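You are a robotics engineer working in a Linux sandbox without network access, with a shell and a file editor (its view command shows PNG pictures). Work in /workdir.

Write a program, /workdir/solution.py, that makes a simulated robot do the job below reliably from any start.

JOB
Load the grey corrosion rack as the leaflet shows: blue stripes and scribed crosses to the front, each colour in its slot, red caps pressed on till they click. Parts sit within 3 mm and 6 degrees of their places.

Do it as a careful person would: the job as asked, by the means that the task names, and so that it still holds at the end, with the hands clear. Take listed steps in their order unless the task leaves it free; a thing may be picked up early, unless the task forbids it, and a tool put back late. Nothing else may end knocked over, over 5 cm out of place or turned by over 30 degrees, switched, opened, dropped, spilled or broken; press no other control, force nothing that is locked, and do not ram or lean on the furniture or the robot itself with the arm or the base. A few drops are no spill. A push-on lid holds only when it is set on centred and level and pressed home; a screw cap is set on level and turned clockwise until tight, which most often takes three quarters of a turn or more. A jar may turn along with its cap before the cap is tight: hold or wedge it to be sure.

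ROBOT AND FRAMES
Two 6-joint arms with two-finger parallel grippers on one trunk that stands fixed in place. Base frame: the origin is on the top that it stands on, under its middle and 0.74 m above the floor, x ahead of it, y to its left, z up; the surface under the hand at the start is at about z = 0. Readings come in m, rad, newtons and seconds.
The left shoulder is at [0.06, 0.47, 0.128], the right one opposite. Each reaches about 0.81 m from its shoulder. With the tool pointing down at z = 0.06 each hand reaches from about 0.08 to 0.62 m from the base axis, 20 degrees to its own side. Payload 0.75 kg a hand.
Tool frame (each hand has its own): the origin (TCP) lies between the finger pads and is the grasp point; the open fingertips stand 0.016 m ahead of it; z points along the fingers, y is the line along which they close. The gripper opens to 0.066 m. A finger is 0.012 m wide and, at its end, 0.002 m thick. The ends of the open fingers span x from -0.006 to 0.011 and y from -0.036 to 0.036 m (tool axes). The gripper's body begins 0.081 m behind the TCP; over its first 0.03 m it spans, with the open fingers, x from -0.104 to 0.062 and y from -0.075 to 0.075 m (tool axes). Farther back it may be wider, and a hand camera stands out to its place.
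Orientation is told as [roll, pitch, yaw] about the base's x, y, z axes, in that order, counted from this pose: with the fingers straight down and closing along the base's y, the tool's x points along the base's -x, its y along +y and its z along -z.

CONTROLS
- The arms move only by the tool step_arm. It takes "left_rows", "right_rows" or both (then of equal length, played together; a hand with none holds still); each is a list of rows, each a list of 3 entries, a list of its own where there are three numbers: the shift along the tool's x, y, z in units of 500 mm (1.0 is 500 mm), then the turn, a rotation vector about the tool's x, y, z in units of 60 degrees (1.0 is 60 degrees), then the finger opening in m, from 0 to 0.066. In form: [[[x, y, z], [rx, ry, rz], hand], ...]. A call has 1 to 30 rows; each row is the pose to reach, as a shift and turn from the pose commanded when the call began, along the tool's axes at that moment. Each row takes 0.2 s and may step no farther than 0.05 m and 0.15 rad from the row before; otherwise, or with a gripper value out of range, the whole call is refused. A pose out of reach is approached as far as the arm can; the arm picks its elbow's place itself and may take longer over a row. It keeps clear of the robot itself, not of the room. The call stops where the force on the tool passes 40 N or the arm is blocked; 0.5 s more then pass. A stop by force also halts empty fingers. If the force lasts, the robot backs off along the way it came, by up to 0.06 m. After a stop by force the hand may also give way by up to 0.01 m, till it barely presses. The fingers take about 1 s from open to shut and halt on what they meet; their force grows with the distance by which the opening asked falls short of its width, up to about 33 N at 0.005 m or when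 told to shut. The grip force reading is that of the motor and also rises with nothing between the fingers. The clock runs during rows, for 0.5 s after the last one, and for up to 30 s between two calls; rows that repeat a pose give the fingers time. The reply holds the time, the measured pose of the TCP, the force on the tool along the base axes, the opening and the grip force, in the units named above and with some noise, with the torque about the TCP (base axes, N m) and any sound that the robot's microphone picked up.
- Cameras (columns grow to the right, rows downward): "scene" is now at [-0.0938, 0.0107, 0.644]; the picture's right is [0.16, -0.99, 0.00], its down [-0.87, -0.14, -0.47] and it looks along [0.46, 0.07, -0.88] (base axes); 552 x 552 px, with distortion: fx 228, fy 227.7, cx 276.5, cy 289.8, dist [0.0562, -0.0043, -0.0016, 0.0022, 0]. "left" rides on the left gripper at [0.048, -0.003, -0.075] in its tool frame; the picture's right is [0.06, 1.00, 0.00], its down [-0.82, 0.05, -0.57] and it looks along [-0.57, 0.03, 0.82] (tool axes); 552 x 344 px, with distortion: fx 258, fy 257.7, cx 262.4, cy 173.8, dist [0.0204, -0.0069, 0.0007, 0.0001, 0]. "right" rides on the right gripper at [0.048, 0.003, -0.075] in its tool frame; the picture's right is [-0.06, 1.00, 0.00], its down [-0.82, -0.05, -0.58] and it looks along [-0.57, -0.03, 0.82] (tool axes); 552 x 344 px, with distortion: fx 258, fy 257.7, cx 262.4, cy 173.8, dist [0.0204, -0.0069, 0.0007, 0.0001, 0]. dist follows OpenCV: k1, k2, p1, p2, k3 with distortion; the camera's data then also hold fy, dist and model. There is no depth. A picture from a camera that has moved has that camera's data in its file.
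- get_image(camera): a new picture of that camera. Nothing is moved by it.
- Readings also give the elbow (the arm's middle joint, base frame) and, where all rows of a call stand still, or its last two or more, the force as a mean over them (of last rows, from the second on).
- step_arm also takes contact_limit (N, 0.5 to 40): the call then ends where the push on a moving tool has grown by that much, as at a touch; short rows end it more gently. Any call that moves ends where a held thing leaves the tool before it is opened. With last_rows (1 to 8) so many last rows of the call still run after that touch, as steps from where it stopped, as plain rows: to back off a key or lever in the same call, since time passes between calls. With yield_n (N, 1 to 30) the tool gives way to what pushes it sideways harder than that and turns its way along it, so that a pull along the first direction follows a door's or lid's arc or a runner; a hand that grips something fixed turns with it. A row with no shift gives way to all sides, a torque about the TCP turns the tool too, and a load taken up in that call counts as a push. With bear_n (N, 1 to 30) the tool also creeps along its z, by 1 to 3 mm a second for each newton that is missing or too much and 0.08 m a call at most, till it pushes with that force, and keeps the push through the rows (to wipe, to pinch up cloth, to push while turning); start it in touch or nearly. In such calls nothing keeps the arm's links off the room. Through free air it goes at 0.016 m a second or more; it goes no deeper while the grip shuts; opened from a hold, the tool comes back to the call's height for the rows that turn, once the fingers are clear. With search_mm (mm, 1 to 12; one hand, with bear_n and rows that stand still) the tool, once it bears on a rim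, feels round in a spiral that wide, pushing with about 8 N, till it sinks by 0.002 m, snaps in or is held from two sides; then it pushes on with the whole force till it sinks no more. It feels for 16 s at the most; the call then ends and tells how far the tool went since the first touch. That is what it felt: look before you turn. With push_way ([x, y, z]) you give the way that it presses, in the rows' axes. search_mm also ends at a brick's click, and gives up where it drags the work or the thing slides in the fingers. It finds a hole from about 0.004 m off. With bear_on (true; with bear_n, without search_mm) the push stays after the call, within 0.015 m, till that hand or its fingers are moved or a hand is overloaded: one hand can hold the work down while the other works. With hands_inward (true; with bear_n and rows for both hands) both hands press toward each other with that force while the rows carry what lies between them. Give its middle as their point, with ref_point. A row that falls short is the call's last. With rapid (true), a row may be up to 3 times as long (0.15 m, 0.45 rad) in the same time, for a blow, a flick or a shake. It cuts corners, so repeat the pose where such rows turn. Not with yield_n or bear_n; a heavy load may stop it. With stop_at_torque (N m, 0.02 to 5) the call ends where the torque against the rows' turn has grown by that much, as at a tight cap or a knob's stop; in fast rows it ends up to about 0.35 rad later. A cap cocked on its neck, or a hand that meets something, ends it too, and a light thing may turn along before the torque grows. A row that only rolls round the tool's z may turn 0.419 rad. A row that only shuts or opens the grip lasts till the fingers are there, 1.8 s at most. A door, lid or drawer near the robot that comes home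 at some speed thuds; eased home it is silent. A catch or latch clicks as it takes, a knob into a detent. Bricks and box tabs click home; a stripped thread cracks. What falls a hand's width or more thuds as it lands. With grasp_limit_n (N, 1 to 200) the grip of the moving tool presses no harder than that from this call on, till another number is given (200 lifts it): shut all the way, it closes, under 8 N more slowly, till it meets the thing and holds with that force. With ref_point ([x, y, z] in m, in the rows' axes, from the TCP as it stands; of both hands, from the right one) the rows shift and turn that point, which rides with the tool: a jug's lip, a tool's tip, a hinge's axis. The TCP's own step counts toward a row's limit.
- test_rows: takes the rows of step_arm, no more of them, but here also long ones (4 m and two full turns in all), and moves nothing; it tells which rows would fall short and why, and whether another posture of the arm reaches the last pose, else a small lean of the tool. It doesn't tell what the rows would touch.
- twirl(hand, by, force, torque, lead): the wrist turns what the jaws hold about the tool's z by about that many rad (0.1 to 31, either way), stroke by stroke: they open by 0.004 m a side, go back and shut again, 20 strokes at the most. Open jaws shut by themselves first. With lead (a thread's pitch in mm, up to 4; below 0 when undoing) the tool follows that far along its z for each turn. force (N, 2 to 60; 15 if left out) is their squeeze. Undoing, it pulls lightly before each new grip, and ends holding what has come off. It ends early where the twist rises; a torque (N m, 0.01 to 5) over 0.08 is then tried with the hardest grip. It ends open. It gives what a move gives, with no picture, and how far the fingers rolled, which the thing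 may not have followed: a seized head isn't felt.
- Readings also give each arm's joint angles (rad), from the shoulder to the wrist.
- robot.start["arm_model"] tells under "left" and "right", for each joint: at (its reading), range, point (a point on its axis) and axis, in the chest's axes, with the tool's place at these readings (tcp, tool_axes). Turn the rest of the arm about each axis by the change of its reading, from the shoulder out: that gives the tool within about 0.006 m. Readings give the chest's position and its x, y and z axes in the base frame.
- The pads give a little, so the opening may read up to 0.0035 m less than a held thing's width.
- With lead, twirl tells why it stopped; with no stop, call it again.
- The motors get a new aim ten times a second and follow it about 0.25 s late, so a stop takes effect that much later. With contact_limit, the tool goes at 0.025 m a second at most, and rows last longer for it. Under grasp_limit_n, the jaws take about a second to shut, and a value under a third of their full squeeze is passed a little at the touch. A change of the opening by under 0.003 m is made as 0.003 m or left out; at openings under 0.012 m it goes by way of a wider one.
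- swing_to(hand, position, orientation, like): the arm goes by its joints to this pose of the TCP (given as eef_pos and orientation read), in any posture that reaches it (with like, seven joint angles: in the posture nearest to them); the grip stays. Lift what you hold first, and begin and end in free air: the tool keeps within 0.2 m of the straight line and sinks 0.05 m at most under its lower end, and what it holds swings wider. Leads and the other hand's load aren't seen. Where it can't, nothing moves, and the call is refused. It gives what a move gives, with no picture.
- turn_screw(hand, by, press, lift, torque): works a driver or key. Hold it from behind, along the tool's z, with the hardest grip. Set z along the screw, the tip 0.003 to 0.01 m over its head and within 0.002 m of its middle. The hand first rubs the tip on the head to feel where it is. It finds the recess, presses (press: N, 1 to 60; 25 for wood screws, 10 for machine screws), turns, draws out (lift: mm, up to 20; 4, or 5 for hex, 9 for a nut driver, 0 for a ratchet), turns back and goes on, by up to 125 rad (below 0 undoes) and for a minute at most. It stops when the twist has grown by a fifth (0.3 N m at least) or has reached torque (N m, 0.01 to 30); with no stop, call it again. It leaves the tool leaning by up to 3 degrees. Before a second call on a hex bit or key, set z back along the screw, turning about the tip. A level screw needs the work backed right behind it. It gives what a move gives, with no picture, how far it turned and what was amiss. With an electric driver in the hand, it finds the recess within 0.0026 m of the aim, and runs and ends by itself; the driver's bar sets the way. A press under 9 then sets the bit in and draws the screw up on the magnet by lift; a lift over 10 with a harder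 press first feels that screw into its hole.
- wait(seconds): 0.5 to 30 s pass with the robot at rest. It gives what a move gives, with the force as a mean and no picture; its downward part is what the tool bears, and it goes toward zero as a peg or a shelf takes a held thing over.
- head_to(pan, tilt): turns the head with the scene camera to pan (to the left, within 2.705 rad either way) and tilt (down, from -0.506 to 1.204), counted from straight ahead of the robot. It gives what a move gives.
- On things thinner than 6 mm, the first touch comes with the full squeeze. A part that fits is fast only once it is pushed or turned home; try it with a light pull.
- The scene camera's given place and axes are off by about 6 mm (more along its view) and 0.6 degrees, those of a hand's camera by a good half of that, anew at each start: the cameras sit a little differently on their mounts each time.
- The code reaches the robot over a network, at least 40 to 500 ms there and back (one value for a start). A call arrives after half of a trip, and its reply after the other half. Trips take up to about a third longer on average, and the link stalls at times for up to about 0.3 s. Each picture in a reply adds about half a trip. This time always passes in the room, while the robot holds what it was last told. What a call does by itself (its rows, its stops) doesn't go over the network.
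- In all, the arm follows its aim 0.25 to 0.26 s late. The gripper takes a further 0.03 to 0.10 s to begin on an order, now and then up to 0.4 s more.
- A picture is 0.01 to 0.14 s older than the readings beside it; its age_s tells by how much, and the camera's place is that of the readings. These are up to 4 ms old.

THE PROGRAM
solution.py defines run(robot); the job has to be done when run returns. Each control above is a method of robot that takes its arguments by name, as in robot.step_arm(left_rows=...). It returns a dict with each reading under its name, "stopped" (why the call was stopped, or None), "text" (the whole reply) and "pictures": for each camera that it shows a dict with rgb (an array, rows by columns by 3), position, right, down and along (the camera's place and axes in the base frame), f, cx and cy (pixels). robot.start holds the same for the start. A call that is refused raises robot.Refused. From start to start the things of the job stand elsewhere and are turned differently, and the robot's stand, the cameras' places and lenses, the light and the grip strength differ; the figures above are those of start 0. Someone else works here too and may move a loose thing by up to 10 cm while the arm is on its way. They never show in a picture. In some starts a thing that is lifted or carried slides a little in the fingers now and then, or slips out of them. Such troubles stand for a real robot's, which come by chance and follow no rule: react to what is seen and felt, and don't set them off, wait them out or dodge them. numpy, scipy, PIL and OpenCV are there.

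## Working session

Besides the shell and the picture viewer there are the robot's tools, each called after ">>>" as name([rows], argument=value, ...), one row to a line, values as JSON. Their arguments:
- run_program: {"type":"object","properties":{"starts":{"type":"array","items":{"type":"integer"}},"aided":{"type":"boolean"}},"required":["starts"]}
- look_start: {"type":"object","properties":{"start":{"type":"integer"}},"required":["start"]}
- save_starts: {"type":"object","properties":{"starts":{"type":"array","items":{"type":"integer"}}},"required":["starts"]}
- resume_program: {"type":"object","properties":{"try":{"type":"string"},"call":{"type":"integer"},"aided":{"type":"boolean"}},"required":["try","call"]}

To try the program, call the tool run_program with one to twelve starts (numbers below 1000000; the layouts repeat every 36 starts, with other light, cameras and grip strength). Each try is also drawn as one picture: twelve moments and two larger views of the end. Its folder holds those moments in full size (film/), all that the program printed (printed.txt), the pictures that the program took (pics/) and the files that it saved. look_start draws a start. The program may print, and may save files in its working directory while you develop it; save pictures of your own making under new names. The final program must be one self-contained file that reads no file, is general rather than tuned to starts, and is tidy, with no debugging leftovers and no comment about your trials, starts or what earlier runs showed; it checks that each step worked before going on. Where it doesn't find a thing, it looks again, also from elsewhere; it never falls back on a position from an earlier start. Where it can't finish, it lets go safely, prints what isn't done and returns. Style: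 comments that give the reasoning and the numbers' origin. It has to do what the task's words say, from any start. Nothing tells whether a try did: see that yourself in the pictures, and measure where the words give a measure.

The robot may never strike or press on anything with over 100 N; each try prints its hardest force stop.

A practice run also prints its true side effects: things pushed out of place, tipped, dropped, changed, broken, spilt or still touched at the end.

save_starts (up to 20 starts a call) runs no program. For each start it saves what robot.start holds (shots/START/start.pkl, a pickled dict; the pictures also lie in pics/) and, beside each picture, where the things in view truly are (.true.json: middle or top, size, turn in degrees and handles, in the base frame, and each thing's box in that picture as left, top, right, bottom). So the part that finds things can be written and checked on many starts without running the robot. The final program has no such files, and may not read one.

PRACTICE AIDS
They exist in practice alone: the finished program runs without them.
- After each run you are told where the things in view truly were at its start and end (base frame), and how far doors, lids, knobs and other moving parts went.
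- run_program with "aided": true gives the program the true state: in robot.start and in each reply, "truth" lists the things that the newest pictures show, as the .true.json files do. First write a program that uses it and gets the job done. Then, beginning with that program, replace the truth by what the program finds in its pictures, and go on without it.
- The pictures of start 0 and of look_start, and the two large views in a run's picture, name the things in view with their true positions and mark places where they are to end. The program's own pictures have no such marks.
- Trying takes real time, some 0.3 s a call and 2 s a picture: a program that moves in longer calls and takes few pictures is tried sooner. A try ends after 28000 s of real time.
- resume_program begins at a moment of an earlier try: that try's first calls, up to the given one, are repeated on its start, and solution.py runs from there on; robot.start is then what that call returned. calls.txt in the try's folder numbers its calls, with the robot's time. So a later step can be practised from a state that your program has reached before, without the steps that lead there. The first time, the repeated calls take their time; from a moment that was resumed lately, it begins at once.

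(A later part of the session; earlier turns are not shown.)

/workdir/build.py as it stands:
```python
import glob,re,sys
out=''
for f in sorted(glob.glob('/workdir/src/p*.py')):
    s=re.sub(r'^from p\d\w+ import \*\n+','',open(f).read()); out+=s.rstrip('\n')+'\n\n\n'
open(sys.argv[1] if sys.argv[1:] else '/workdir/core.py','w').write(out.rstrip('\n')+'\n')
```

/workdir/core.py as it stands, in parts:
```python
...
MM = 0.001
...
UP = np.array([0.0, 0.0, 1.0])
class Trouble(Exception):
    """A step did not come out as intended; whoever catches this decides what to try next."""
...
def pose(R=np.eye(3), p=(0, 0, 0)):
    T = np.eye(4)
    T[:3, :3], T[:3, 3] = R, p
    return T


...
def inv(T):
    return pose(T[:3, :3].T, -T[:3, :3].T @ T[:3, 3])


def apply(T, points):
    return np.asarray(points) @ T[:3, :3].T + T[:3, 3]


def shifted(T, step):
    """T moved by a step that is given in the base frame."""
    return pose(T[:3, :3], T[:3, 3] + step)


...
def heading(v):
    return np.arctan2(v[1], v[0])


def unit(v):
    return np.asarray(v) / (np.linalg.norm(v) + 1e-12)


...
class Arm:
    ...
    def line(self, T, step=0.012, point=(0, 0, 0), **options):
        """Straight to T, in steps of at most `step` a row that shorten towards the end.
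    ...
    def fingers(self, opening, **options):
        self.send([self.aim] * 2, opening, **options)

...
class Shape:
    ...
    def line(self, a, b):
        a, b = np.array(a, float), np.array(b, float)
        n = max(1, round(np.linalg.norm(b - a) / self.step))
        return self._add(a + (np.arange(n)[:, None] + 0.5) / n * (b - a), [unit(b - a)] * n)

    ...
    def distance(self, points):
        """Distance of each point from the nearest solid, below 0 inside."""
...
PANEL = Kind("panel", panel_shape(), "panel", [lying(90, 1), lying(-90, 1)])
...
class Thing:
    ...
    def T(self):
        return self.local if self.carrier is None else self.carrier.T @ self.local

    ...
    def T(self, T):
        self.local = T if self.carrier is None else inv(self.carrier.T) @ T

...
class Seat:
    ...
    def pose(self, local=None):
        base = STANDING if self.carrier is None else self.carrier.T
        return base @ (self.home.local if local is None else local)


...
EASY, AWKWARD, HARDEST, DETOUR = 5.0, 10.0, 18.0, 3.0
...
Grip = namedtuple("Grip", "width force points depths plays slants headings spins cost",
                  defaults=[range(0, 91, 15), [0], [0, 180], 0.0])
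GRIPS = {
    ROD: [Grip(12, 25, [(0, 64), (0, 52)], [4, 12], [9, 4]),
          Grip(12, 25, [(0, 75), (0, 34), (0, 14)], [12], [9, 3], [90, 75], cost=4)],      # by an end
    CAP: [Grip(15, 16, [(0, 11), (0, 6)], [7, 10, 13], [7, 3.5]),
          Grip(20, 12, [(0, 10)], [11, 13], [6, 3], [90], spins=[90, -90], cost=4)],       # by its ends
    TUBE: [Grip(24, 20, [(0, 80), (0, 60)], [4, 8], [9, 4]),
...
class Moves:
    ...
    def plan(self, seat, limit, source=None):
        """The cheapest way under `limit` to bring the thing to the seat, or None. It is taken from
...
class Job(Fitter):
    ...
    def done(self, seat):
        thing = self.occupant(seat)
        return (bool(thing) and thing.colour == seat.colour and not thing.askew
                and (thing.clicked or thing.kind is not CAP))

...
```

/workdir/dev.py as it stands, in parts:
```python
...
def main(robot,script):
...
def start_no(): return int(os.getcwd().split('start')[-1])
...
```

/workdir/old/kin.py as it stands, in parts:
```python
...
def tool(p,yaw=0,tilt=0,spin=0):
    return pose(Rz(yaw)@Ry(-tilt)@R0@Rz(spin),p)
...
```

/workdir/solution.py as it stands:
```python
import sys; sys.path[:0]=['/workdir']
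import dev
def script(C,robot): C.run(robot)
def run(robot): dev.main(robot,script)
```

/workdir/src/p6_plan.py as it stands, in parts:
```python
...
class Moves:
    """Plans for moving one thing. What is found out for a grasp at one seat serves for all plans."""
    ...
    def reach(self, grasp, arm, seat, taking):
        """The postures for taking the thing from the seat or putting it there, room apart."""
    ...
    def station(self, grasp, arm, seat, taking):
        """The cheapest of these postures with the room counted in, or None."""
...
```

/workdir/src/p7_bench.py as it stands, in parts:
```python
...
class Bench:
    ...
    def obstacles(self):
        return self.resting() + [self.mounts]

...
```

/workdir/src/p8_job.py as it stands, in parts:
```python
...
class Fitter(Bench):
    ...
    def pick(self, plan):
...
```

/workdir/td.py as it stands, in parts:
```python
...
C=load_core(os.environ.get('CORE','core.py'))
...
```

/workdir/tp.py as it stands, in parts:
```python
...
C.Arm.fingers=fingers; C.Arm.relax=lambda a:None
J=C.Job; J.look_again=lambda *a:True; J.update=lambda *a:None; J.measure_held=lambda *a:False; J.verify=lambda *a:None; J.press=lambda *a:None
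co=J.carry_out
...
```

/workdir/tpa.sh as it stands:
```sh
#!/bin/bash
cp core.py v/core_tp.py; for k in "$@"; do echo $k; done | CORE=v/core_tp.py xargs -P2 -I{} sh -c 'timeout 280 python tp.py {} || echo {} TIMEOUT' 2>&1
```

```bash
cd /workdir && sed -i 's/J.measure_held=lambda \*a:False/J.measure_held=lambda *a,**k:False/' tp.py && cat >> td.py <<'E'
    if '-d' in sys.argv:
        print('T',t.T[:3,2].round(2)); m=C.Moves(j.arms,t,j.obstacles()); n=0
        for g,arm in m.choices:
            r=m.reach(g,arm,m.here,True); s=r and m.station(g,arm,m.here,True)
            if s and n<12:
                n+=1; tool=C.inv(g.local); r2=m.reach(g,arm,seat,False); s2=r2 and m.station(g,arm,seat,False)
                print(arm.hand,f'g{g.cost:.1f} z{tool[2,3]*1e3:.0f} axis',tool[:3,2].round(2),'x',tool[:3,0].round(1),f'open {g.opening*1e3:.0f} pick {s.cost:.1f}','put',len(r2),s2 and round(s2.cost,1))
        print('takeable',n,'reachable',sum(bool(m.reach(g,arm,m.here,True)) for g,arm in m.choices))
        for o in j.obstacles():
            d=o.shape.distance(C.apply(C.inv(o.T),C.apply(t.T,kind.skin)+C.UP*.002)).min()
            if d<.04 and o is not t: print('near',o,round(d*1e3),(o.middle*1e3).round())
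E
for a in "rod 1 0" "rod 1 5" "rod 1 12" "tube 1 29"; do python td.py $a -d | cut -c1-150; done
```

```text
FAIL 0 [  93. -324.    6.] None 12 SHOVE[ 38. -22.   0.] SHOVE[-38.  22.   0.] SHOVE[ 38. -22.   0.] SHOVE[-38.  22.   0.] SHOVE[ 38. -22.   0.] SHOVE
T [ 0.6 -0.8  0. ]
right g5.5 z38 axis [ 1.  0. -0.] x [-0.  0. -1.] open 30 pick 3.3 put 15 None
right g5.5 z18 axis [ 1.  0. -0.] x [-0.  0. -1.] open 30 pick 2.9 put 14 None
right g5.9 z31 axis [ 1.  0. -0.] x [0. 0. 1.] open 30 pick 2.9 put 15 None
right g5.9 z10 axis [ 1.  0. -0.] x [0. 0. 1.] open 30 pick 2.5 put 12 None
right g6.5 z38 axis [ 1.  0. -0.] x [-0.  0. -1.] open 18 pick 3.3 put 15 None
right g6.5 z18 axis [ 1.  0. -0.] x [-0.  0. -1.] open 18 pick 2.9 put 14 None
right g6.9 z31 axis [ 1.  0. -0.] x [0. 0. 1.] open 18 pick 2.9 put 15 None
right g6.9 z10 axis [ 1.  0. -0.] x [0. 0. 1.] open 18 pick 2.5 put 12 None
right g7.0 z56 axis [ 1.  0. -0.] x [-0.  0. -1.] open 30 pick 3.8 put 15 None
right g7.4 z48 axis [ 1.  0. -0.] x [0. 0. 1.] open 30 pick 3.3 put 15 None
right g8.0 z56 axis [ 1.  0. -0.] x [-0.  0. -1.] open 20 pick 3.8 put 15 None
right g8.4 z48 axis [ 1.  0. -0.] x [0. 0. 1.] open 20 pick 3.3 put 15 None
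takeable 12 reachable 136
near tray 22 [ 242. -225.   18.]
near mounts 12 [ 10.   0. 175.]
FAIL 5 [ 299. -211.   16.] tray 19 [no hand can bring a rod to its seat.] cpu 6
T [-0.9  0.4  0. ]
takeable 0 reachable 136
near tray 2 [ 299. -207.   18.]
near tube 26 [ 376. -262.   60.]
near cap 26 [ 222. -172.   20.]
FAIL 12 [ 328. -441.   16.] tray 11 [no hand can bring a rod to its seat.] cpu 5
T [0.8 0.6 0. ]
takeable 0 reachable 120
near tray 2 [ 358. -415.   18.]
FAIL 29 [ 602. -326.   12.] None 2 [no hand can bring a tube to its seat.] cpu 1
T [ 1.  -0.2  0. ]
takeable 0 reachable 24
near leaflet 9 [ 607. -104.  141.]
```

```bash
cd /workdir && python pa.py <<'E'
@@ 6
                beside = thing.shape.distance(apply(self.backs[k], near)) - thing.doubt
====
                raised = near + UP * min(thing.doubt, 2 * MM)
                beside = thing.shape.distance(apply(self.backs[k], raised)) - thing.doubt
@@ 9
        for moves in options if limit > EASY else ():
====
        limit = limit if best else 2 * HARDEST
        for moves in options if limit > EASY else ():
@@ 6
    PANEL: [Grip(2, 33, [(0, 62), (12, 62), (-12, 62)], [4, 10], [13, 7], range(0, 51, 10), [90, -90]),
            Grip(50, 25, [(0, 62), (0, 52)], [12], [7, 4], [90, 75, 60], [0, 180], cost=5)],   # by its edges
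====
    PANEL: [Grip(2, 33, [(0, 62), (12, 62), (-12, 62)], [4, 10], [13, 7], range(0, 51, 10), [90, -90]),
            Grip(50, 25, [(0, 62), (0, 52)], [12, 17], [7, 4], [90, 75, 60], [0, 180], cost=5)],   # by its edges
E
(timeout 560 python td.py panel 12 0 > v/td_rod.txt 2>&1 &  timeout 560 python td.py rod 14 0 > v/td_tube.txt 2>&1; wait); cut -c1-170 v/td_rod.txt v/td_tube.txt
```

```text
ok   0 [213. 245.   1.] None 4 pL10^ pL0 cpu 3
ok   1 [192.  49.   1.] None 2 pR3 pL1 pL10 pR2 cpu 6
ok   2 [130. 161.   1.] None 11 pL9^ pL0 cpu 9
ok   3 [133. 197.   1.] None 19 pL9^ pR2 cpu 3
ok   4 [422. 215.   1.] None 43 pL8^ pL2 cpu 3
ok   5 [410. 351.   1.] None 19 pL8 pL0 cpu 3
ok   6 [401. 296.   1.] None 12 pL3 pL1 pL8^ pL0 cpu 6
ok   7 [302. 405.   1.] None 39 pL8^ pL1 cpu 2
ok   8 [426. 330.   1.] None 32 pL10^ pL0 cpu 3
ok   9 [257. 239.   1.] None 1 pL4 pL4 pL9^ pL2 cpu 6
ok   10 [210. 198.   1.] None 0 pL15^ pL0 cpu 3
ok   11 [273. 129.   1.] None 29 pL4 pR3 pR3 pL4 pR1 pL1 pL8^ pL1 cpu 15
ok   0 [  93. -324.    6.] None 12 rR10* rR6 cpu 11
ok   1 [ 163. -304.    6.] None 2 rR1 rR10* rR6 cpu 14
ok   2 [  82. -275.    6.] None 40 rR7 cpu 2
ok   3 [ 305. -481.   16.] tray 11 rR5^ rR0 cpu 1
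ok   4 [ 322. -586.    6.] None 10 rR7 cpu 2
ok   5 [ 299. -211.   16.] tray 20 rR7 cpu 1
ok   6 [ 292. -312.   16.] tray 10 rR1 rR7 cpu 2
ok   7 [ 359. -246.   29.] rack 2 rR6 cpu 1
ok   8 [ 193. -274.    6.] None 6 rR7 cpu 1
ok   9 [ 294. -503.   16.] tray 2 rR0 rR9* rR6 cpu 14
ok   10 [ 301. -292.   16.] tray 5 rR6 cpu 1
ok   11 [ 296. -576.    6.] None 60 rR0 rR7 cpu 2
ok   12 [ 328. -441.   16.] tray 11 rR8 cpu 1
ok   13 [ 396. -137.   29.] rack 7 rR8 cpu 1
```

```bash
cd /workdir && python pa.py <<'E'
@@ 8
        ways = [heading(T[:3, 0])] if thing.kind is PANEL else [across, across + np.pi]
====
        ways = [heading(T[:3, 0])] if plan.grasp.grip is GRIPS[PANEL][0] else [across, across + np.pi]
@@ 8
        self.results = results
====
E
grep -n "results = results" core.py; cat dev.py | sed -n '/^def main/,$p'; cat res.py; cat smoke.py
```

```text
def main(robot,script):
    import shutil; shutil.copy('/workdir/core.py','core_used.py')
    C=load_core('core_used.py'); r=Logged(robot); G['out']=open('trace.txt','w'); instrument(C,r); t=time.time()
    out=sys.stdout
    said=[]
    def pr(*a,**k): T('PRINT',*a); said.append(' '.join(map(str,a)))
    C.print=pr
    try: script(C,r)
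    except Exception: T(traceback.format_exc()); print(traceback.format_exc()[-200:])
    import collections; print('; '.join(f'{s[:70]} x{n}' for s,n in list(collections.Counter(said).items())[:10]))
    T(f'done real {time.time()-t:.0f} cpu {time.process_time():.0f}',{k:np.round(v).tolist() for k,v in r.real.items()})
def start_no(): return int(os.getcwd().split('start')[-1])
def resume(C,robot,path,base):
    open('base.txt','w').write(str(base))
    j,a=load(C,path,robot); fresh=C.Job(robot)
    for k,v in vars(fresh).items(): vars(j).setdefault(k,v)
    for arm,f in zip(j.arms,fresh.arms):
        for k,v in vars(f).items(): vars(arm).setdefault(k,v)
    for t in j.things:
        for k,v in vars(C.Thing(t.kind,t.local)).items(): vars(t).setdefault(k,v)
        t.failures=[]
    for k in [k for k in j.seats if k[1] in C.ROWS and not any(j.occupant(s) for s in j.seats[k])]: del j.seats[k]
    j.attempts.clear()
    if j.lost: j.recover()
    j.begin=lambda:None; C.Job.__getstate__=lambda s:{k:v for k,v in vars(s).items() if k!='begin'}
    J=C.Job
    class Once:
        def __call__(s,robot): C.Job=J; return j
    C.Job=Once(); C.run(robot)
"""python res.py run call : writes a solution.py that resumes from the checkpoint at that call; python res.py : plain dev wrapper"""
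import sys,glob
H="import sys; sys.path[:0]=['/workdir']\nimport dev\n"; F="def run(robot): dev.main(robot,script)\n"
if len(sys.argv)==1: s="def script(C,robot): C.run(robot)\n"
else:
    cks=sorted(int(f[-8:-4]) for f in glob.glob(f'runs/{sys.argv[1]}/ck*.pkl')); n=max(c for c in cks if c<=int(sys.argv[2]))
    import os; base=int(open(f'runs/{sys.argv[1]}/base.txt').read()) if os.path.exists(f'runs/{sys.argv[1]}/base.txt') else 0
    print('resume at call',n+base); s=f"def script(C,robot): dev.resume(C,robot,'/workdir/runs/{sys.argv[1]}/ck{n:04d}.pkl',{n+base})\n"
open('solution.py','w').write(H+s+F)
"""replay a run with the present code and instrumentation till it diverges"""
from dev import *
d=os.path.abspath('runs/'+sys.argv[1]); C=load_core('/workdir/core.py'); os.makedirs('/tmp/smoke',exist_ok=True); os.chdir('/tmp/smoke')
r=Replay(d); G['out']=open('trace.txt','w'); instrument(C,r); C.print=lambda *a:T('PRINT',*a)
try: C.run(r)
except End as e: print('END',e)
```

```bash
cd /workdir && cat > inj.py <<'E'
"""Practice only: let go of parts just after they were lifted, to exercise the recovery."""
import numpy as np, dev
def inject(C,robot,plan):
    rng=np.random.default_rng(dev.start_no()+plan.get('seed',0)); left={k:v for k,v in plan.items() if k!='seed'}; pick=C.Job.pick; done=[]
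    def dropping(j,p):
        pick(j,p); name=p.thing.kind.name
        if left.get(name,0)<=0 or p.thing in done or rng.random()<.3: return
        left[name]-=1; done.append(p.thing); arm=p.arm
        way=p.seat.pose()[:3,3]-arm.T[:3,3]; way[2]=0
        step=C.UP*rng.uniform(0,.05)+C.unit(way)*rng.choice([0,1])*rng.uniform(0,.03)+np.r_[rng.normal(0,.002,2),0]
        try: arm.line(C.shifted(arm.T,step),rest=False)
        except C.Trouble: pass
        dev.T('INJECT',p.thing,(p.thing.middle*1e3).round(),(step*1e3).round())
        arm.fingers(min(arm.gap+.008,.066)); arm.fingers(0.0)
        raise C.Trouble(f'TEST drop of the {name}')
    C.Job.pick=dropping
E
cat > mkinj.sh <<'E'
#!/bin/bash
cat > solution.py <<X
import sys; sys.path[:0]=['/workdir']
import dev, inj
def script(C,robot): inj.inject(C,robot,dict($1)); C.run(robot)
def run(robot): dev.main(robot,script)
X
E
chmod +x mkinj.sh; python build.py; ./tpa.sh 0 11; ./mkinj.sh "rod=1,cap=1,tube=1,funnel=1,bar=1,panel=3"; python smoke.py 024_start12 | tail -3
```

```text
0 rR2 rR1 cR4 cR2 tL2 tR0 fL1 fR1 bL3 bL1 pL3 pL1 pL1 pL3 pL0 pL0 pL1 pL1 cpu 33
11 rR0 rR0 cR6 SHOVE[-44.   0.   0.] cR7* cR4 tR1 tR0 fR1 fR0 bL1 bR3 bL1 pL7 pL4 pR3 pR3 pL4 pR1 pL1 pL1 cpu 67
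END 79 wanted swing_to None
```

>>> run_program(starts=[14,15,16,17,18,19,20,21])

```text
start 14: the program ran to its end; ended at 1774 s after 993 calls; force stops 9, the hardest at 46 N; side effects: ss funnel1 on the floor; picture: runs/025_start14/film.png
truly, at the start (base frame, m): slotted bar middle [0.175, 0.04, 0.011], turned 82.0 degrees; slotted bar middle [0.556, 0.273, 0.011], turned -164.0 degrees; scribed panel middle [0.326, 0.362, 0.051], turned -84.0 degrees; scribed panel middle [0.263, 0.355, 0.051], turned -84.0 degrees; scribed panel middle [0.339, 0.243, 0.051], turned -84.0 degrees; scribed panel middle [0.275, 0.236, 0.051], turned -84.0 degrees; scribed panel middle [0.345, 0.183, 0.051], turned -84.0 degrees; scribed panel middle [0.282, 0.176, 0.051], turned -84.0 degrees; scribed panel middle [0.333, 0.303, 0.051], turned -84.0 degrees; scribed panel middle [0.269, 0.296, 0.051], turned -84.0 degrees; rod sample middle [0.259, -0.378, 0.057], turned -89.0 degrees; measuring tube middle [0.418, -0.303, 0.06], turned -89.0 degrees; fog funnel middle [0.197, -0.177, 0.036], turned -26.0 degrees; rod sample middle [0.26, -0.428, 0.057], turned -89.0 degrees; measuring tube middle [0.42, -0.399, 0.06], turned -89.0 degrees; fog funnel middle [0.433, -0.543, 0.036], turned 58.0 degrees
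truly, at the end (base frame, m): 
Trying again, as TEST drop of the rod. x1; Trying again, as TEST drop of the cap. x1; Trying again, as the cap does not go into its seat. x1; Trying again, as the cap has slid in the fingers. x1; Trying again, as the cap is not where it was. x1; Trying again, as TEST drop of the tube. x1; Trying again, as no hand can bring a tube to its seat. x4; Trying again, as TEST drop of the funnel. x1; Trying again, as TEST drop of the bar. x1; Trying again, as the rack is not where it was. x8

start 15: the program ran to its end; ended at 2349 s after 1017 calls; force stops 0; side effects: none; picture: runs/025_start15/film.png
truly, at the start (base frame, m): slotted bar middle [0.373, 0.397, 0.011], turned -88.0 degrees; slotted bar middle [0.436, 0.373, 0.011], turned -91.0 degrees; scribed panel middle [0.27, 0.465, 0.051], turned -80.0 degrees; scribed panel middle [0.207, 0.454, 0.051], turned -80.0 degrees; scribed panel middle [0.292, 0.347, 0.051], turned -80.0 degrees; scribed panel middle [0.229, 0.336, 0.051], turned -80.0 degrees; scribed panel middle [0.303, 0.288, 0.051], turned -80.0 degrees; scribed panel middle [0.24, 0.277, 0.051], turned -80.0 degrees; scribed panel middle [0.281, 0.406, 0.051], turned -80.0 degrees; scribed panel middle [0.218, 0.395, 0.051], turned -80.0 degrees; rod sample middle [0.253, -0.284, 0.057], turned -84.0 degrees; measuring tube middle [0.405, -0.195, 0.06], turned -84.0 degrees; fog funnel middle [0.296, -0.4, 0.036], turned -64.0 degrees; rod sample middle [0.259, -0.334, 0.057], turned -84.0 degrees; measuring tube middle [0.415, -0.29, 0.06], turned -84.0 degrees; fog funnel middle [0.14, -0.251, 0.036], turned 8.0 degrees
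truly, at the end (base frame, m): slotted bar middle [0.238, 0.045, 0.034], turned -90.0 degrees; slotted bar middle [0.304, 0.045, 0.034], turned -90.0 degrees; scribed panel middle [0.313, 0.015, 0.064], turned -90.0 degrees; scribed panel middle [0.313, -0.044, 0.064], turned -90.0 degrees; scribed panel middle [0.313, 0.135, 0.064], turned -90.0 degrees; scribed panel middle [0.247, -0.045, 0.064], turned -90.0 degrees; scribed panel middle [0.247, 0.015, 0.064], turned -90.0 degrees; scribed panel middle [0.313, 0.075, 0.064], turned -90.0 degrees; scribed panel middle [0.336, 0.418, 0.001], turned -78.0 degrees; scribed panel middle [0.202, 0.461, 0.049], turned 99.0 degrees; rod sample middle [0.38, 0.08, 0.07], turned 0.0 degrees; measuring tube middle [0.38, -0.067, 0.073], turned -63.0 degrees; fog funnel middle [0.38, 0.157, 0.12], turned 119.0 degrees; rod sample middle [0.38, 0.01, 0.07], turned -66.0 degrees; measuring tube middle [0.38, 0.157, 0.073], turned 29.0 degrees; fog funnel middle [0.38, -0.067, 0.12], turned -3.0 degrees
Trying again, as TEST drop of the rod. x1; Trying again, as TEST drop of the cap. x1; Trying again, as TEST drop of the tube. x1; Trying again, as TEST drop of the funnel. x1; Trying again, as TEST drop of the bar. x1; Trying again, as TEST drop of the panel. x3; Trying again, as the left arm cannot reach that far. x1; Trying again, as the green panel has slid in the fingers. x1; Trying again, as the yellow panel has slid in the fingers. x1; Trying again, as the fingers closed to 0 mm on the red panel. x1

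start 16: the program ran to its end; ended at 1900 s after 1145 calls; force stops 0; side effects: none; picture: runs/025_start16/film.png
truly, at the start (base frame, m): slotted bar middle [0.393, 0.401, 0.011], turned 89.0 degrees; slotted bar middle [0.505, 0.372, 0.011], turned -98.0 degrees; scribed panel middle [0.312, 0.42, 0.051], turned -100.0 degrees; scribed panel middle [0.249, 0.43, 0.051], turned -100.0 degrees; scribed panel middle [0.292, 0.301, 0.051], turned -100.0 degrees; scribed panel middle [0.229, 0.312, 0.051], turned -100.0 degrees; scribed panel middle [0.282, 0.242, 0.051], turned -100.0 degrees; scribed panel middle [0.219, 0.253, 0.051], turned -100.0 degrees; scribed panel middle [0.302, 0.361, 0.051], turned -100.0 degrees; scribed panel middle [0.239, 0.371, 0.051], turned -100.0 degrees; rod sample middle [0.278, -0.368, 0.057], turned -92.0 degrees; measuring tube middle [0.441, -0.302, 0.06], turned -92.0 degrees; fog funnel middle [0.369, -0.425, 0.046], turned 64.0 degrees; rod sample middle [0.276, -0.418, 0.057], turned -92.0 degrees; measuring tube middle [0.437, -0.398, 0.06], turned -92.0 degrees; fog funnel middle [0.138, -0.046, 0.036], turned -2.0 degrees
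truly, at the end (base frame, m): slotted bar middle [0.354, -0.005, 0.034], turned -90.0 degrees; slotted bar middle [0.288, -0.005, 0.034], turned -90.0 degrees; scribed panel middle [0.363, -0.036, 0.064], turned -90.0 degrees; scribed panel middle [0.363, -0.096, 0.064], turned -90.0 degrees; scribed panel middle [0.297, -0.035, 0.064], turned -90.0 degrees; scribed panel middle [0.363, 0.024, 0.064], turned -90.0 degrees; scribed panel middle [0.364, 0.084, 0.064], turned -90.0 degrees; scribed panel middle [0.298, -0.096, 0.064], turned -90.0 degrees; scribed panel middle [0.297, 0.085, 0.064], turned -90.0 degrees; scribed panel middle [0.297, 0.024, 0.064], turned -90.0 degrees; rod sample middle [0.43, -0.04, 0.07], turned -107.0 degrees; measuring tube middle [0.43, -0.116, 0.073], turned -74.0 degrees; fog funnel middle [0.43, -0.116, 0.12], turned 101.0 degrees; rod sample middle [0.43, 0.03, 0.07], turned -105.0 degrees; measuring tube middle [0.43, 0.107, 0.073], turned 29.0 degrees; fog funnel middle [0.43, 0.107, 0.121], turned 17.0 degrees
Trying again, as TEST drop of the rod. x1; Trying again, as the rod is not where it was. x3; Trying again, as the tray is not where it was. x1; Trying again, as TEST drop of the cap. x1; Trying again, as the cap does not go into its seat. x2; Trying again, as the cap has slid in the fingers. x2; Trying again, as the cap is not home in its seat. x1; Trying again, as TEST drop of the tube. x1; Trying again, as TEST drop of the funnel. x1; Trying again, as TEST drop of the bar. x1

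start 17: the program ran to its end; ended at 1861 s after 1077 calls; force stops 0; side effects: none; picture: runs/025_start17/film.png
truly, at the start (base frame, m): slotted bar middle [0.397, 0.246, 0.011], turned -92.0 degrees; slotted bar middle [0.495, 0.221, 0.011], turned -80.0 degrees; scribed panel middle [0.302, 0.302, 0.051], turned -111.0 degrees; scribed panel middle [0.242, 0.324, 0.051], turned -111.0 degrees; scribed panel middle [0.26, 0.189, 0.051], turned -111.0 degrees; scribed panel middle [0.2, 0.212, 0.051], turned -111.0 degrees; scribed panel middle [0.239, 0.133, 0.051], turned -111.0 degrees; scribed panel middle [0.179, 0.156, 0.051], turned -111.0 degrees; scribed panel middle [0.281, 0.245, 0.051], turned -111.0 degrees; scribed panel middle [0.221, 0.268, 0.051], turned -111.0 degrees; rod sample middle [0.28, -0.44, 0.057], turned -90.0 degrees; measuring tube middle [0.44, -0.367, 0.06], turned -90.0 degrees; fog funnel middle [0.547, -0.318, 0.036], turned 55.0 degrees; rod sample middle [0.28, -0.49, 0.057], turned -90.0 degrees; measuring tube middle [0.44, -0.463, 0.06], turned -90.0 degrees; fog funnel middle [0.235, -0.604, 0.036], turned 90.0 degrees
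truly, at the end (base frame, m): slotted bar middle [0.354, -0.105, 0.034], turned -90.0 degrees; slotted bar middle [0.288, -0.105, 0.034], turned -90.0 degrees; scribed panel middle [0.363, -0.135, 0.064], turned -90.0 degrees; scribed panel middle [0.363, -0.194, 0.064], turned -90.0 degrees; scribed panel middle [0.297, -0.135, 0.064], turned -90.0 degrees; scribed panel middle [0.363, -0.075, 0.064], turned -90.0 degrees; scribed panel middle [0.364, -0.014, 0.064], turned -90.0 degrees; scribed panel middle [0.297, -0.195, 0.064], turned -90.0 degrees; scribed panel middle [0.297, -0.014, 0.064], turned -90.0 degrees; scribed panel middle [0.297, -0.075, 0.064], turned -90.0 degrees; rod sample middle [0.43, -0.14, 0.07], turned -45.0 degrees; measuring tube middle [0.43, 0.007, 0.073], turned -61.0 degrees; fog funnel middle [0.43, 0.007, 0.12], turned 87.0 degrees; rod sample middle [0.43, -0.07, 0.07], turned 4.0 degrees; measuring tube middle [0.43, -0.217, 0.073], turned 94.0 degrees; fog funnel middle [0.43, -0.217, 0.121], turned 164.0 degrees
Trying again, as TEST drop of the rod. x1; Trying again, as TEST drop of the cap. x1; Trying again, as TEST drop of the tube. x1; Trying again, as TEST drop of the bar. x1; Trying again, as the bar has slid in the fingers. x4; Trying again, as TEST drop of the panel. x3; Trying again, as the black panel lies otherwise than it seemed. x2; Trying again, as the green panel lies otherwise than it seemed. x1; Trying again, as the yellow panel has slid in the fingers. x1; The rack is loaded. x1

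start 18: the program ran to its end; ended at 2220 s after 1137 calls; force stops 0; side effects: none; picture: runs/025_start18/film.png
truly, at the start (base frame, m): slotted bar middle [0.442, 0.305, 0.011], turned -90.0 degrees; slotted bar middle [0.572, 0.341, 0.011], turned -75.0 degrees; scribed panel middle [0.367, 0.386, 0.051], turned -99.0 degrees; scribed panel middle [0.304, 0.396, 0.051], turned -99.0 degrees; scribed panel middle [0.349, 0.268, 0.051], turned -99.0 degrees; scribed panel middle [0.286, 0.277, 0.051], turned -99.0 degrees; scribed panel middle [0.34, 0.208, 0.051], turned -99.0 degrees; scribed panel middle [0.277, 0.218, 0.051], turned -99.0 degrees; scribed panel middle [0.358, 0.327, 0.051], turned -99.0 degrees; scribed panel middle [0.295, 0.337, 0.051], turned -99.0 degrees; rod sample middle [0.28, -0.34, 0.057], turned -90.0 degrees; measuring tube middle [0.44, -0.267, 0.06], turned -90.0 degrees; fog funnel middle [0.209, -0.267, 0.036], turned 84.0 degrees; rod sample middle [0.28, -0.39, 0.057], turned -90.0 degrees; measuring tube middle [0.44, -0.363, 0.06], turned -90.0 degrees; fog funnel middle [0.577, -0.46, 0.036], turned -139.0 degrees
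truly, at the end (base frame, m): slotted bar middle [0.288, -0.004, 0.034], turned -90.0 degrees; slotted bar middle [0.354, -0.005, 0.034], turned -90.0 degrees; scribed panel middle [0.369, 0.379, 0.058], turned -98.0 degrees; scribed panel middle [0.364, -0.096, 0.064], turned 90.0 degrees; scribed panel middle [0.297, -0.035, 0.064], turned -90.0 degrees; scribed panel middle [0.297, -0.094, 0.064], turned -90.0 degrees; scribed panel middle [0.364, 0.085, 0.064], turned -90.0 degrees; scribed panel middle [0.364, 0.025, 0.064], turned -90.0 degrees; scribed panel middle [0.325, 0.331, 0.031], turned -97.0 degrees; scribed panel middle [0.297, 0.025, 0.064], turned -90.0 degrees; rod sample middle [0.43, -0.04, 0.07], turned 109.0 degrees; measuring tube middle [0.43, -0.117, 0.073], turned -68.0 degrees; fog funnel middle [0.43, 0.107, 0.12], turned -11.0 degrees; rod sample middle [0.43, 0.03, 0.07], turned -90.0 degrees; measuring tube middle [0.43, 0.107, 0.073], turned -131.0 degrees; fog funnel middle [0.43, -0.116, 0.121], turned 7.0 degrees
Trying again, as TEST drop of the rod. x1; Trying again, as TEST drop of the cap. x1; Trying again, as the cap has slid in the fingers. x1; Trying again, as TEST drop of the tube. x1; Trying again, as TEST drop of the funnel. x1; Trying again, as TEST drop of the bar. x1; Trying again, as the left arm was stopped: stopped in row 4 (left hand x1; Trying again, as TEST drop of the panel. x3; Trying again, as no hand can bring a panel to its seat. x7; Trying again, as the red panel lies otherwise than it seemed. x1

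start 19: the program ran to its end; ended at 1569 s after 827 calls; force stops 0; side effects: none; picture: runs/025_start19/film.png
truly, at the start (base frame, m): slotted bar middle [0.398, 0.341, 0.011], turned 89.0 degrees; slotted bar middle [0.57, 0.26, 0.011], turned -93.0 degrees; scribed panel middle [0.239, 0.39, 0.051], turned -64.0 degrees; scribed panel middle [0.182, 0.361, 0.051], turned -64.0 degrees; scribed panel middle [0.292, 0.282, 0.051], turned -64.0 degrees; scribed panel middle [0.235, 0.254, 0.051], turned -64.0 degrees; scribed panel middle [0.319, 0.229, 0.051], turned -64.0 degrees; scribed panel middle [0.262, 0.2, 0.051], turned -64.0 degrees; scribed panel middle [0.266, 0.336, 0.051], turned -64.0 degrees; scribed panel middle [0.208, 0.308, 0.051], turned -64.0 degrees; rod sample middle [0.269, -0.366, 0.057], turned -96.0 degrees; measuring tube middle [0.436, -0.309, 0.06], turned -96.0 degrees; fog funnel middle [0.189, -0.048, 0.036], turned -133.0 degrees; rod sample middle [0.265, -0.416, 0.057], turned -96.0 degrees; measuring tube middle [0.426, -0.405, 0.06], turned -96.0 degrees; fog funnel middle [0.218, -0.502, 0.036], turned 92.0 degrees
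truly, at the end (base frame, m): slotted bar middle [0.354, -0.056, 0.034], turned -90.0 degrees; slotted bar middle [0.288, -0.055, 0.034], turned -90.0 degrees; scribed panel middle [0.364, -0.086, 0.064], turned -90.0 degrees; scribed panel middle [0.136, 0.32, 0.001], turned -64.0 degrees; scribed panel middle [0.297, -0.085, 0.064], turned -90.0 degrees; scribed panel middle [0.297, -0.145, 0.064], turned -90.0 degrees; scribed panel middle [0.363, 0.034, 0.064], turned -90.0 degrees; scribed panel middle [0.363, -0.026, 0.064], turned -90.0 degrees; scribed panel middle [0.297, 0.035, 0.064], turned -90.0 degrees; scribed panel middle [0.364, -0.146, 0.064], turned 90.0 degrees; rod sample middle [0.271, -0.361, 0.057], turned -97.0 degrees; measuring tube middle [0.43, 0.057, 0.073], turned -61.0 degrees; fog funnel middle [0.43, 0.057, 0.121], turned -99.0 degrees; rod sample middle [0.264, -0.39, 0.06], turned -95.0 degrees; measuring tube middle [0.43, -0.167, 0.073], turned -66.0 degrees; fog funnel middle [0.43, -0.167, 0.121], turned 152.0 degrees
Trying again, as TEST drop of the rod. x1; Trying again, as the rod is not where it was. x2; Trying again, as no hand can bring a rod to its seat. x7; Trying again, as TEST drop of the tube. x1; Trying again, as TEST drop of the funnel. x1; Trying again, as TEST drop of the bar. x1; Trying again, as TEST drop of the panel. x3; Trying again, as the red panel has slid in the fingers. x1; Trying again, as the red panel is not home in its seat. x1; Trying again, as no hand can bring a panel to its seat. x5

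start 20: the program ran to its end; ended at 1961 s after 1072 calls; force stops 1, the hardest at 48 N; side effects: none; picture: runs/025_start20/film.png
truly, at the start (base frame, m): slotted bar middle [0.39, 0.216, 0.011], turned -79.0 degrees; slotted bar middle [0.538, 0.255, 0.011], turned -87.0 degrees; scribed panel middle [0.267, 0.289, 0.051], turned -82.0 degrees; scribed panel middle [0.204, 0.28, 0.051], turned -82.0 degrees; scribed panel middle [0.284, 0.17, 0.051], turned -82.0 degrees; scribed panel middle [0.221, 0.161, 0.051], turned -82.0 degrees; scribed panel middle [0.292, 0.11, 0.051], turned -82.0 degrees; scribed panel middle [0.229, 0.101, 0.051], turned -82.0 degrees; scribed panel middle [0.276, 0.229, 0.051], turned -82.0 degrees; scribed panel middle [0.212, 0.22, 0.051], turned -82.0 degrees; rod sample middle [0.311, -0.43, 0.057], turned -81.0 degrees; measuring tube middle [0.458, -0.333, 0.06], turned -81.0 degrees; fog funnel middle [0.368, -0.547, 0.036], turned -164.0 degrees; rod sample middle [0.319, -0.479, 0.057], turned -81.0 degrees; measuring tube middle [0.473, -0.428, 0.06], turned -81.0 degrees; fog funnel middle [0.163, -0.318, 0.036], turned 110.0 degrees
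truly, at the end (base frame, m): slotted bar middle [0.339, -0.123, 0.039], turned -94.0 degrees; slotted bar middle [0.288, -0.105, 0.034], turned -90.0 degrees; scribed panel middle [0.297, -0.015, 0.064], turned -90.0 degrees; scribed panel middle [0.297, -0.074, 0.064], turned -90.0 degrees; scribed panel middle [0.285, 0.169, 0.051], turned -82.0 degrees; scribed panel middle [0.22, 0.16, 0.051], turned -82.0 degrees; scribed panel middle [0.297, -0.134, 0.064], turned -90.0 degrees; scribed panel middle [0.297, -0.196, 0.064], turned -90.0 degrees; scribed panel middle [0.275, 0.212, 0.054], turned -76.0 degrees; scribed panel middle [0.211, 0.22, 0.051], turned -82.0 degrees; rod sample middle [0.43, -0.07, 0.07], turned -45.0 degrees; measuring tube middle [0.429, 0.007, 0.073], turned -44.0 degrees; fog funnel middle [0.43, -0.217, 0.12], turned -121.0 degrees; rod sample middle [0.331, -0.473, 0.064], turned -76.0 degrees; measuring tube middle [0.43, -0.217, 0.073], turned -60.0 degrees; fog funnel middle [0.43, 0.007, 0.121], turned 34.0 degrees
Trying again, as TEST drop of the rod. x1; Trying again, as no hand can bring a rod to its seat. x4; Trying again, as TEST drop of the cap. x1; Trying again, as the right arm cannot reach that far. x1; Trying again, as TEST drop of the tube. x1; Trying again, as TEST drop of the funnel. x1; Trying again, as TEST drop of the bar. x1; Trying again, as the bar has slid in the fingers. x3; Trying again, as the left arm was stopped: stopped in row 7 (left hand x1; Trying again, as TEST drop of the panel. x3

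start 21: the program ran to its end; ended at 2425 s after 1279 calls; force stops 0; side effects: none; picture: runs/025_start21/film.png
truly, at the start (base frame, m): slotted bar middle [0.421, 0.258, 0.011], turned -107.0 degrees; slotted bar middle [0.637, 0.264, 0.011], turned -56.0 degrees; scribed panel middle [0.261, 0.333, 0.051], turned -72.0 degrees; scribed panel middle [0.2, 0.313, 0.051], turned -72.0 degrees; scribed panel middle [0.299, 0.219, 0.051], turned -72.0 degrees; scribed panel middle [0.238, 0.199, 0.051], turned -72.0 degrees; scribed panel middle [0.318, 0.162, 0.051], turned -72.0 degrees; scribed panel middle [0.257, 0.142, 0.051], turned -72.0 degrees; scribed panel middle [0.28, 0.276, 0.051], turned -72.0 degrees; scribed panel middle [0.219, 0.256, 0.051], turned -72.0 degrees; rod sample middle [0.324, -0.512, 0.057], turned -70.0 degrees; measuring tube middle [0.45, -0.389, 0.06], turned -70.0 degrees; fog funnel middle [0.187, -0.196, 0.036], turned -97.0 degrees; rod sample middle [0.341, -0.559, 0.057], turned -70.0 degrees; measuring tube middle [0.482, -0.479, 0.06], turned -70.0 degrees; fog funnel middle [0.143, -0.332, 0.036], turned -16.0 degrees
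truly, at the end (base frame, m): slotted bar middle [0.463, 0.229, 0.016], turned -109.0 degrees; slotted bar middle [0.354, -0.104, 0.034], turned -90.0 degrees; scribed panel middle [0.363, -0.134, 0.064], turned -90.0 degrees; scribed panel middle [0.199, 0.313, 0.051], turned -71.0 degrees; scribed panel middle [0.364, -0.015, 0.064], turned -90.0 degrees; scribed panel middle [0.235, 0.198, 0.05], turned -71.0 degrees; scribed panel middle [0.322, 0.149, 0.057], turned -71.0 degrees; scribed panel middle [0.364, -0.075, 0.064], turned -90.0 degrees; scribed panel middle [0.254, 0.253, 0.031], turned -51.0 degrees; scribed panel middle [0.363, -0.195, 0.064], turned -90.0 degrees; rod sample middle [0.43, -0.07, 0.07], turned -14.0 degrees; measuring tube middle [0.43, -0.217, 0.073], turned -34.0 degrees; fog funnel middle [0.43, 0.007, 0.12], turned -98.0 degrees; rod sample middle [0.399, -0.545, 0.016], turned 21.0 degrees; measuring tube middle [0.43, 0.007, 0.073], turned -14.0 degrees; fog funnel middle [0.43, -0.217, 0.121], turned -43.0 degrees
Trying again, as TEST drop of the rod. x1; Trying again, as no hand can bring a rod to its seat. x5; Trying again, as TEST drop of the cap. x1; Trying again, as TEST drop of the tube. x1; Trying again, as the tube is not where it was. x1; Trying again, as the tube lies otherwise than it seemed. x1; Trying again, as the fingers closed to 19 mm on the tube. x1; Trying again, as TEST drop of the funnel. x1; Trying again, as TEST drop of the bar. x1; Trying again, as the bar is not where it was. x2
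```

```bash
cd /workdir && ls && wc -l src/*.py && ls runs | tail -20
```

```text
__pycache__
build.py
cal.py
capv.py
coll.py
core.py
crop.py
dev.py
e2.py
ed.py
hs.py
hz.py
inj.py
ins.py
jl.py
jl2.py
lay.py
lf.py
loc.py
mh.py
mkinj.sh
mklay.py
mont.py
old
ov
ovz.py
pa.py
pics
q.py
q2.py
q3.py
res.py
rp.py
runs
shots
shw.py
smoke.py
solution.py
src
start0
sv.py
t.py
tc.py
td.py
tips.py
tp.py
tpa.sh
tr.sh
v
   180 src/p1_geometry.py
   180 src/p2_arm.py
   386 src/p3_things.py
   262 src/p4_vision.py
   233 src/p5_find.py
   327 src/p6_plan.py
   512 src/p7_bench.py
   331 src/p8_job.py
   264 src/p9_job.py
  2675 total
023_start5
023_start7
023_start8
023_start9
024_start11
024_start12
024_start13
024_start35
024_start5
024_start7
024_start8
024_start9
025_start14
025_start15
025_start16
025_start17
025_start18
025_start19
025_start20
025_start21
```

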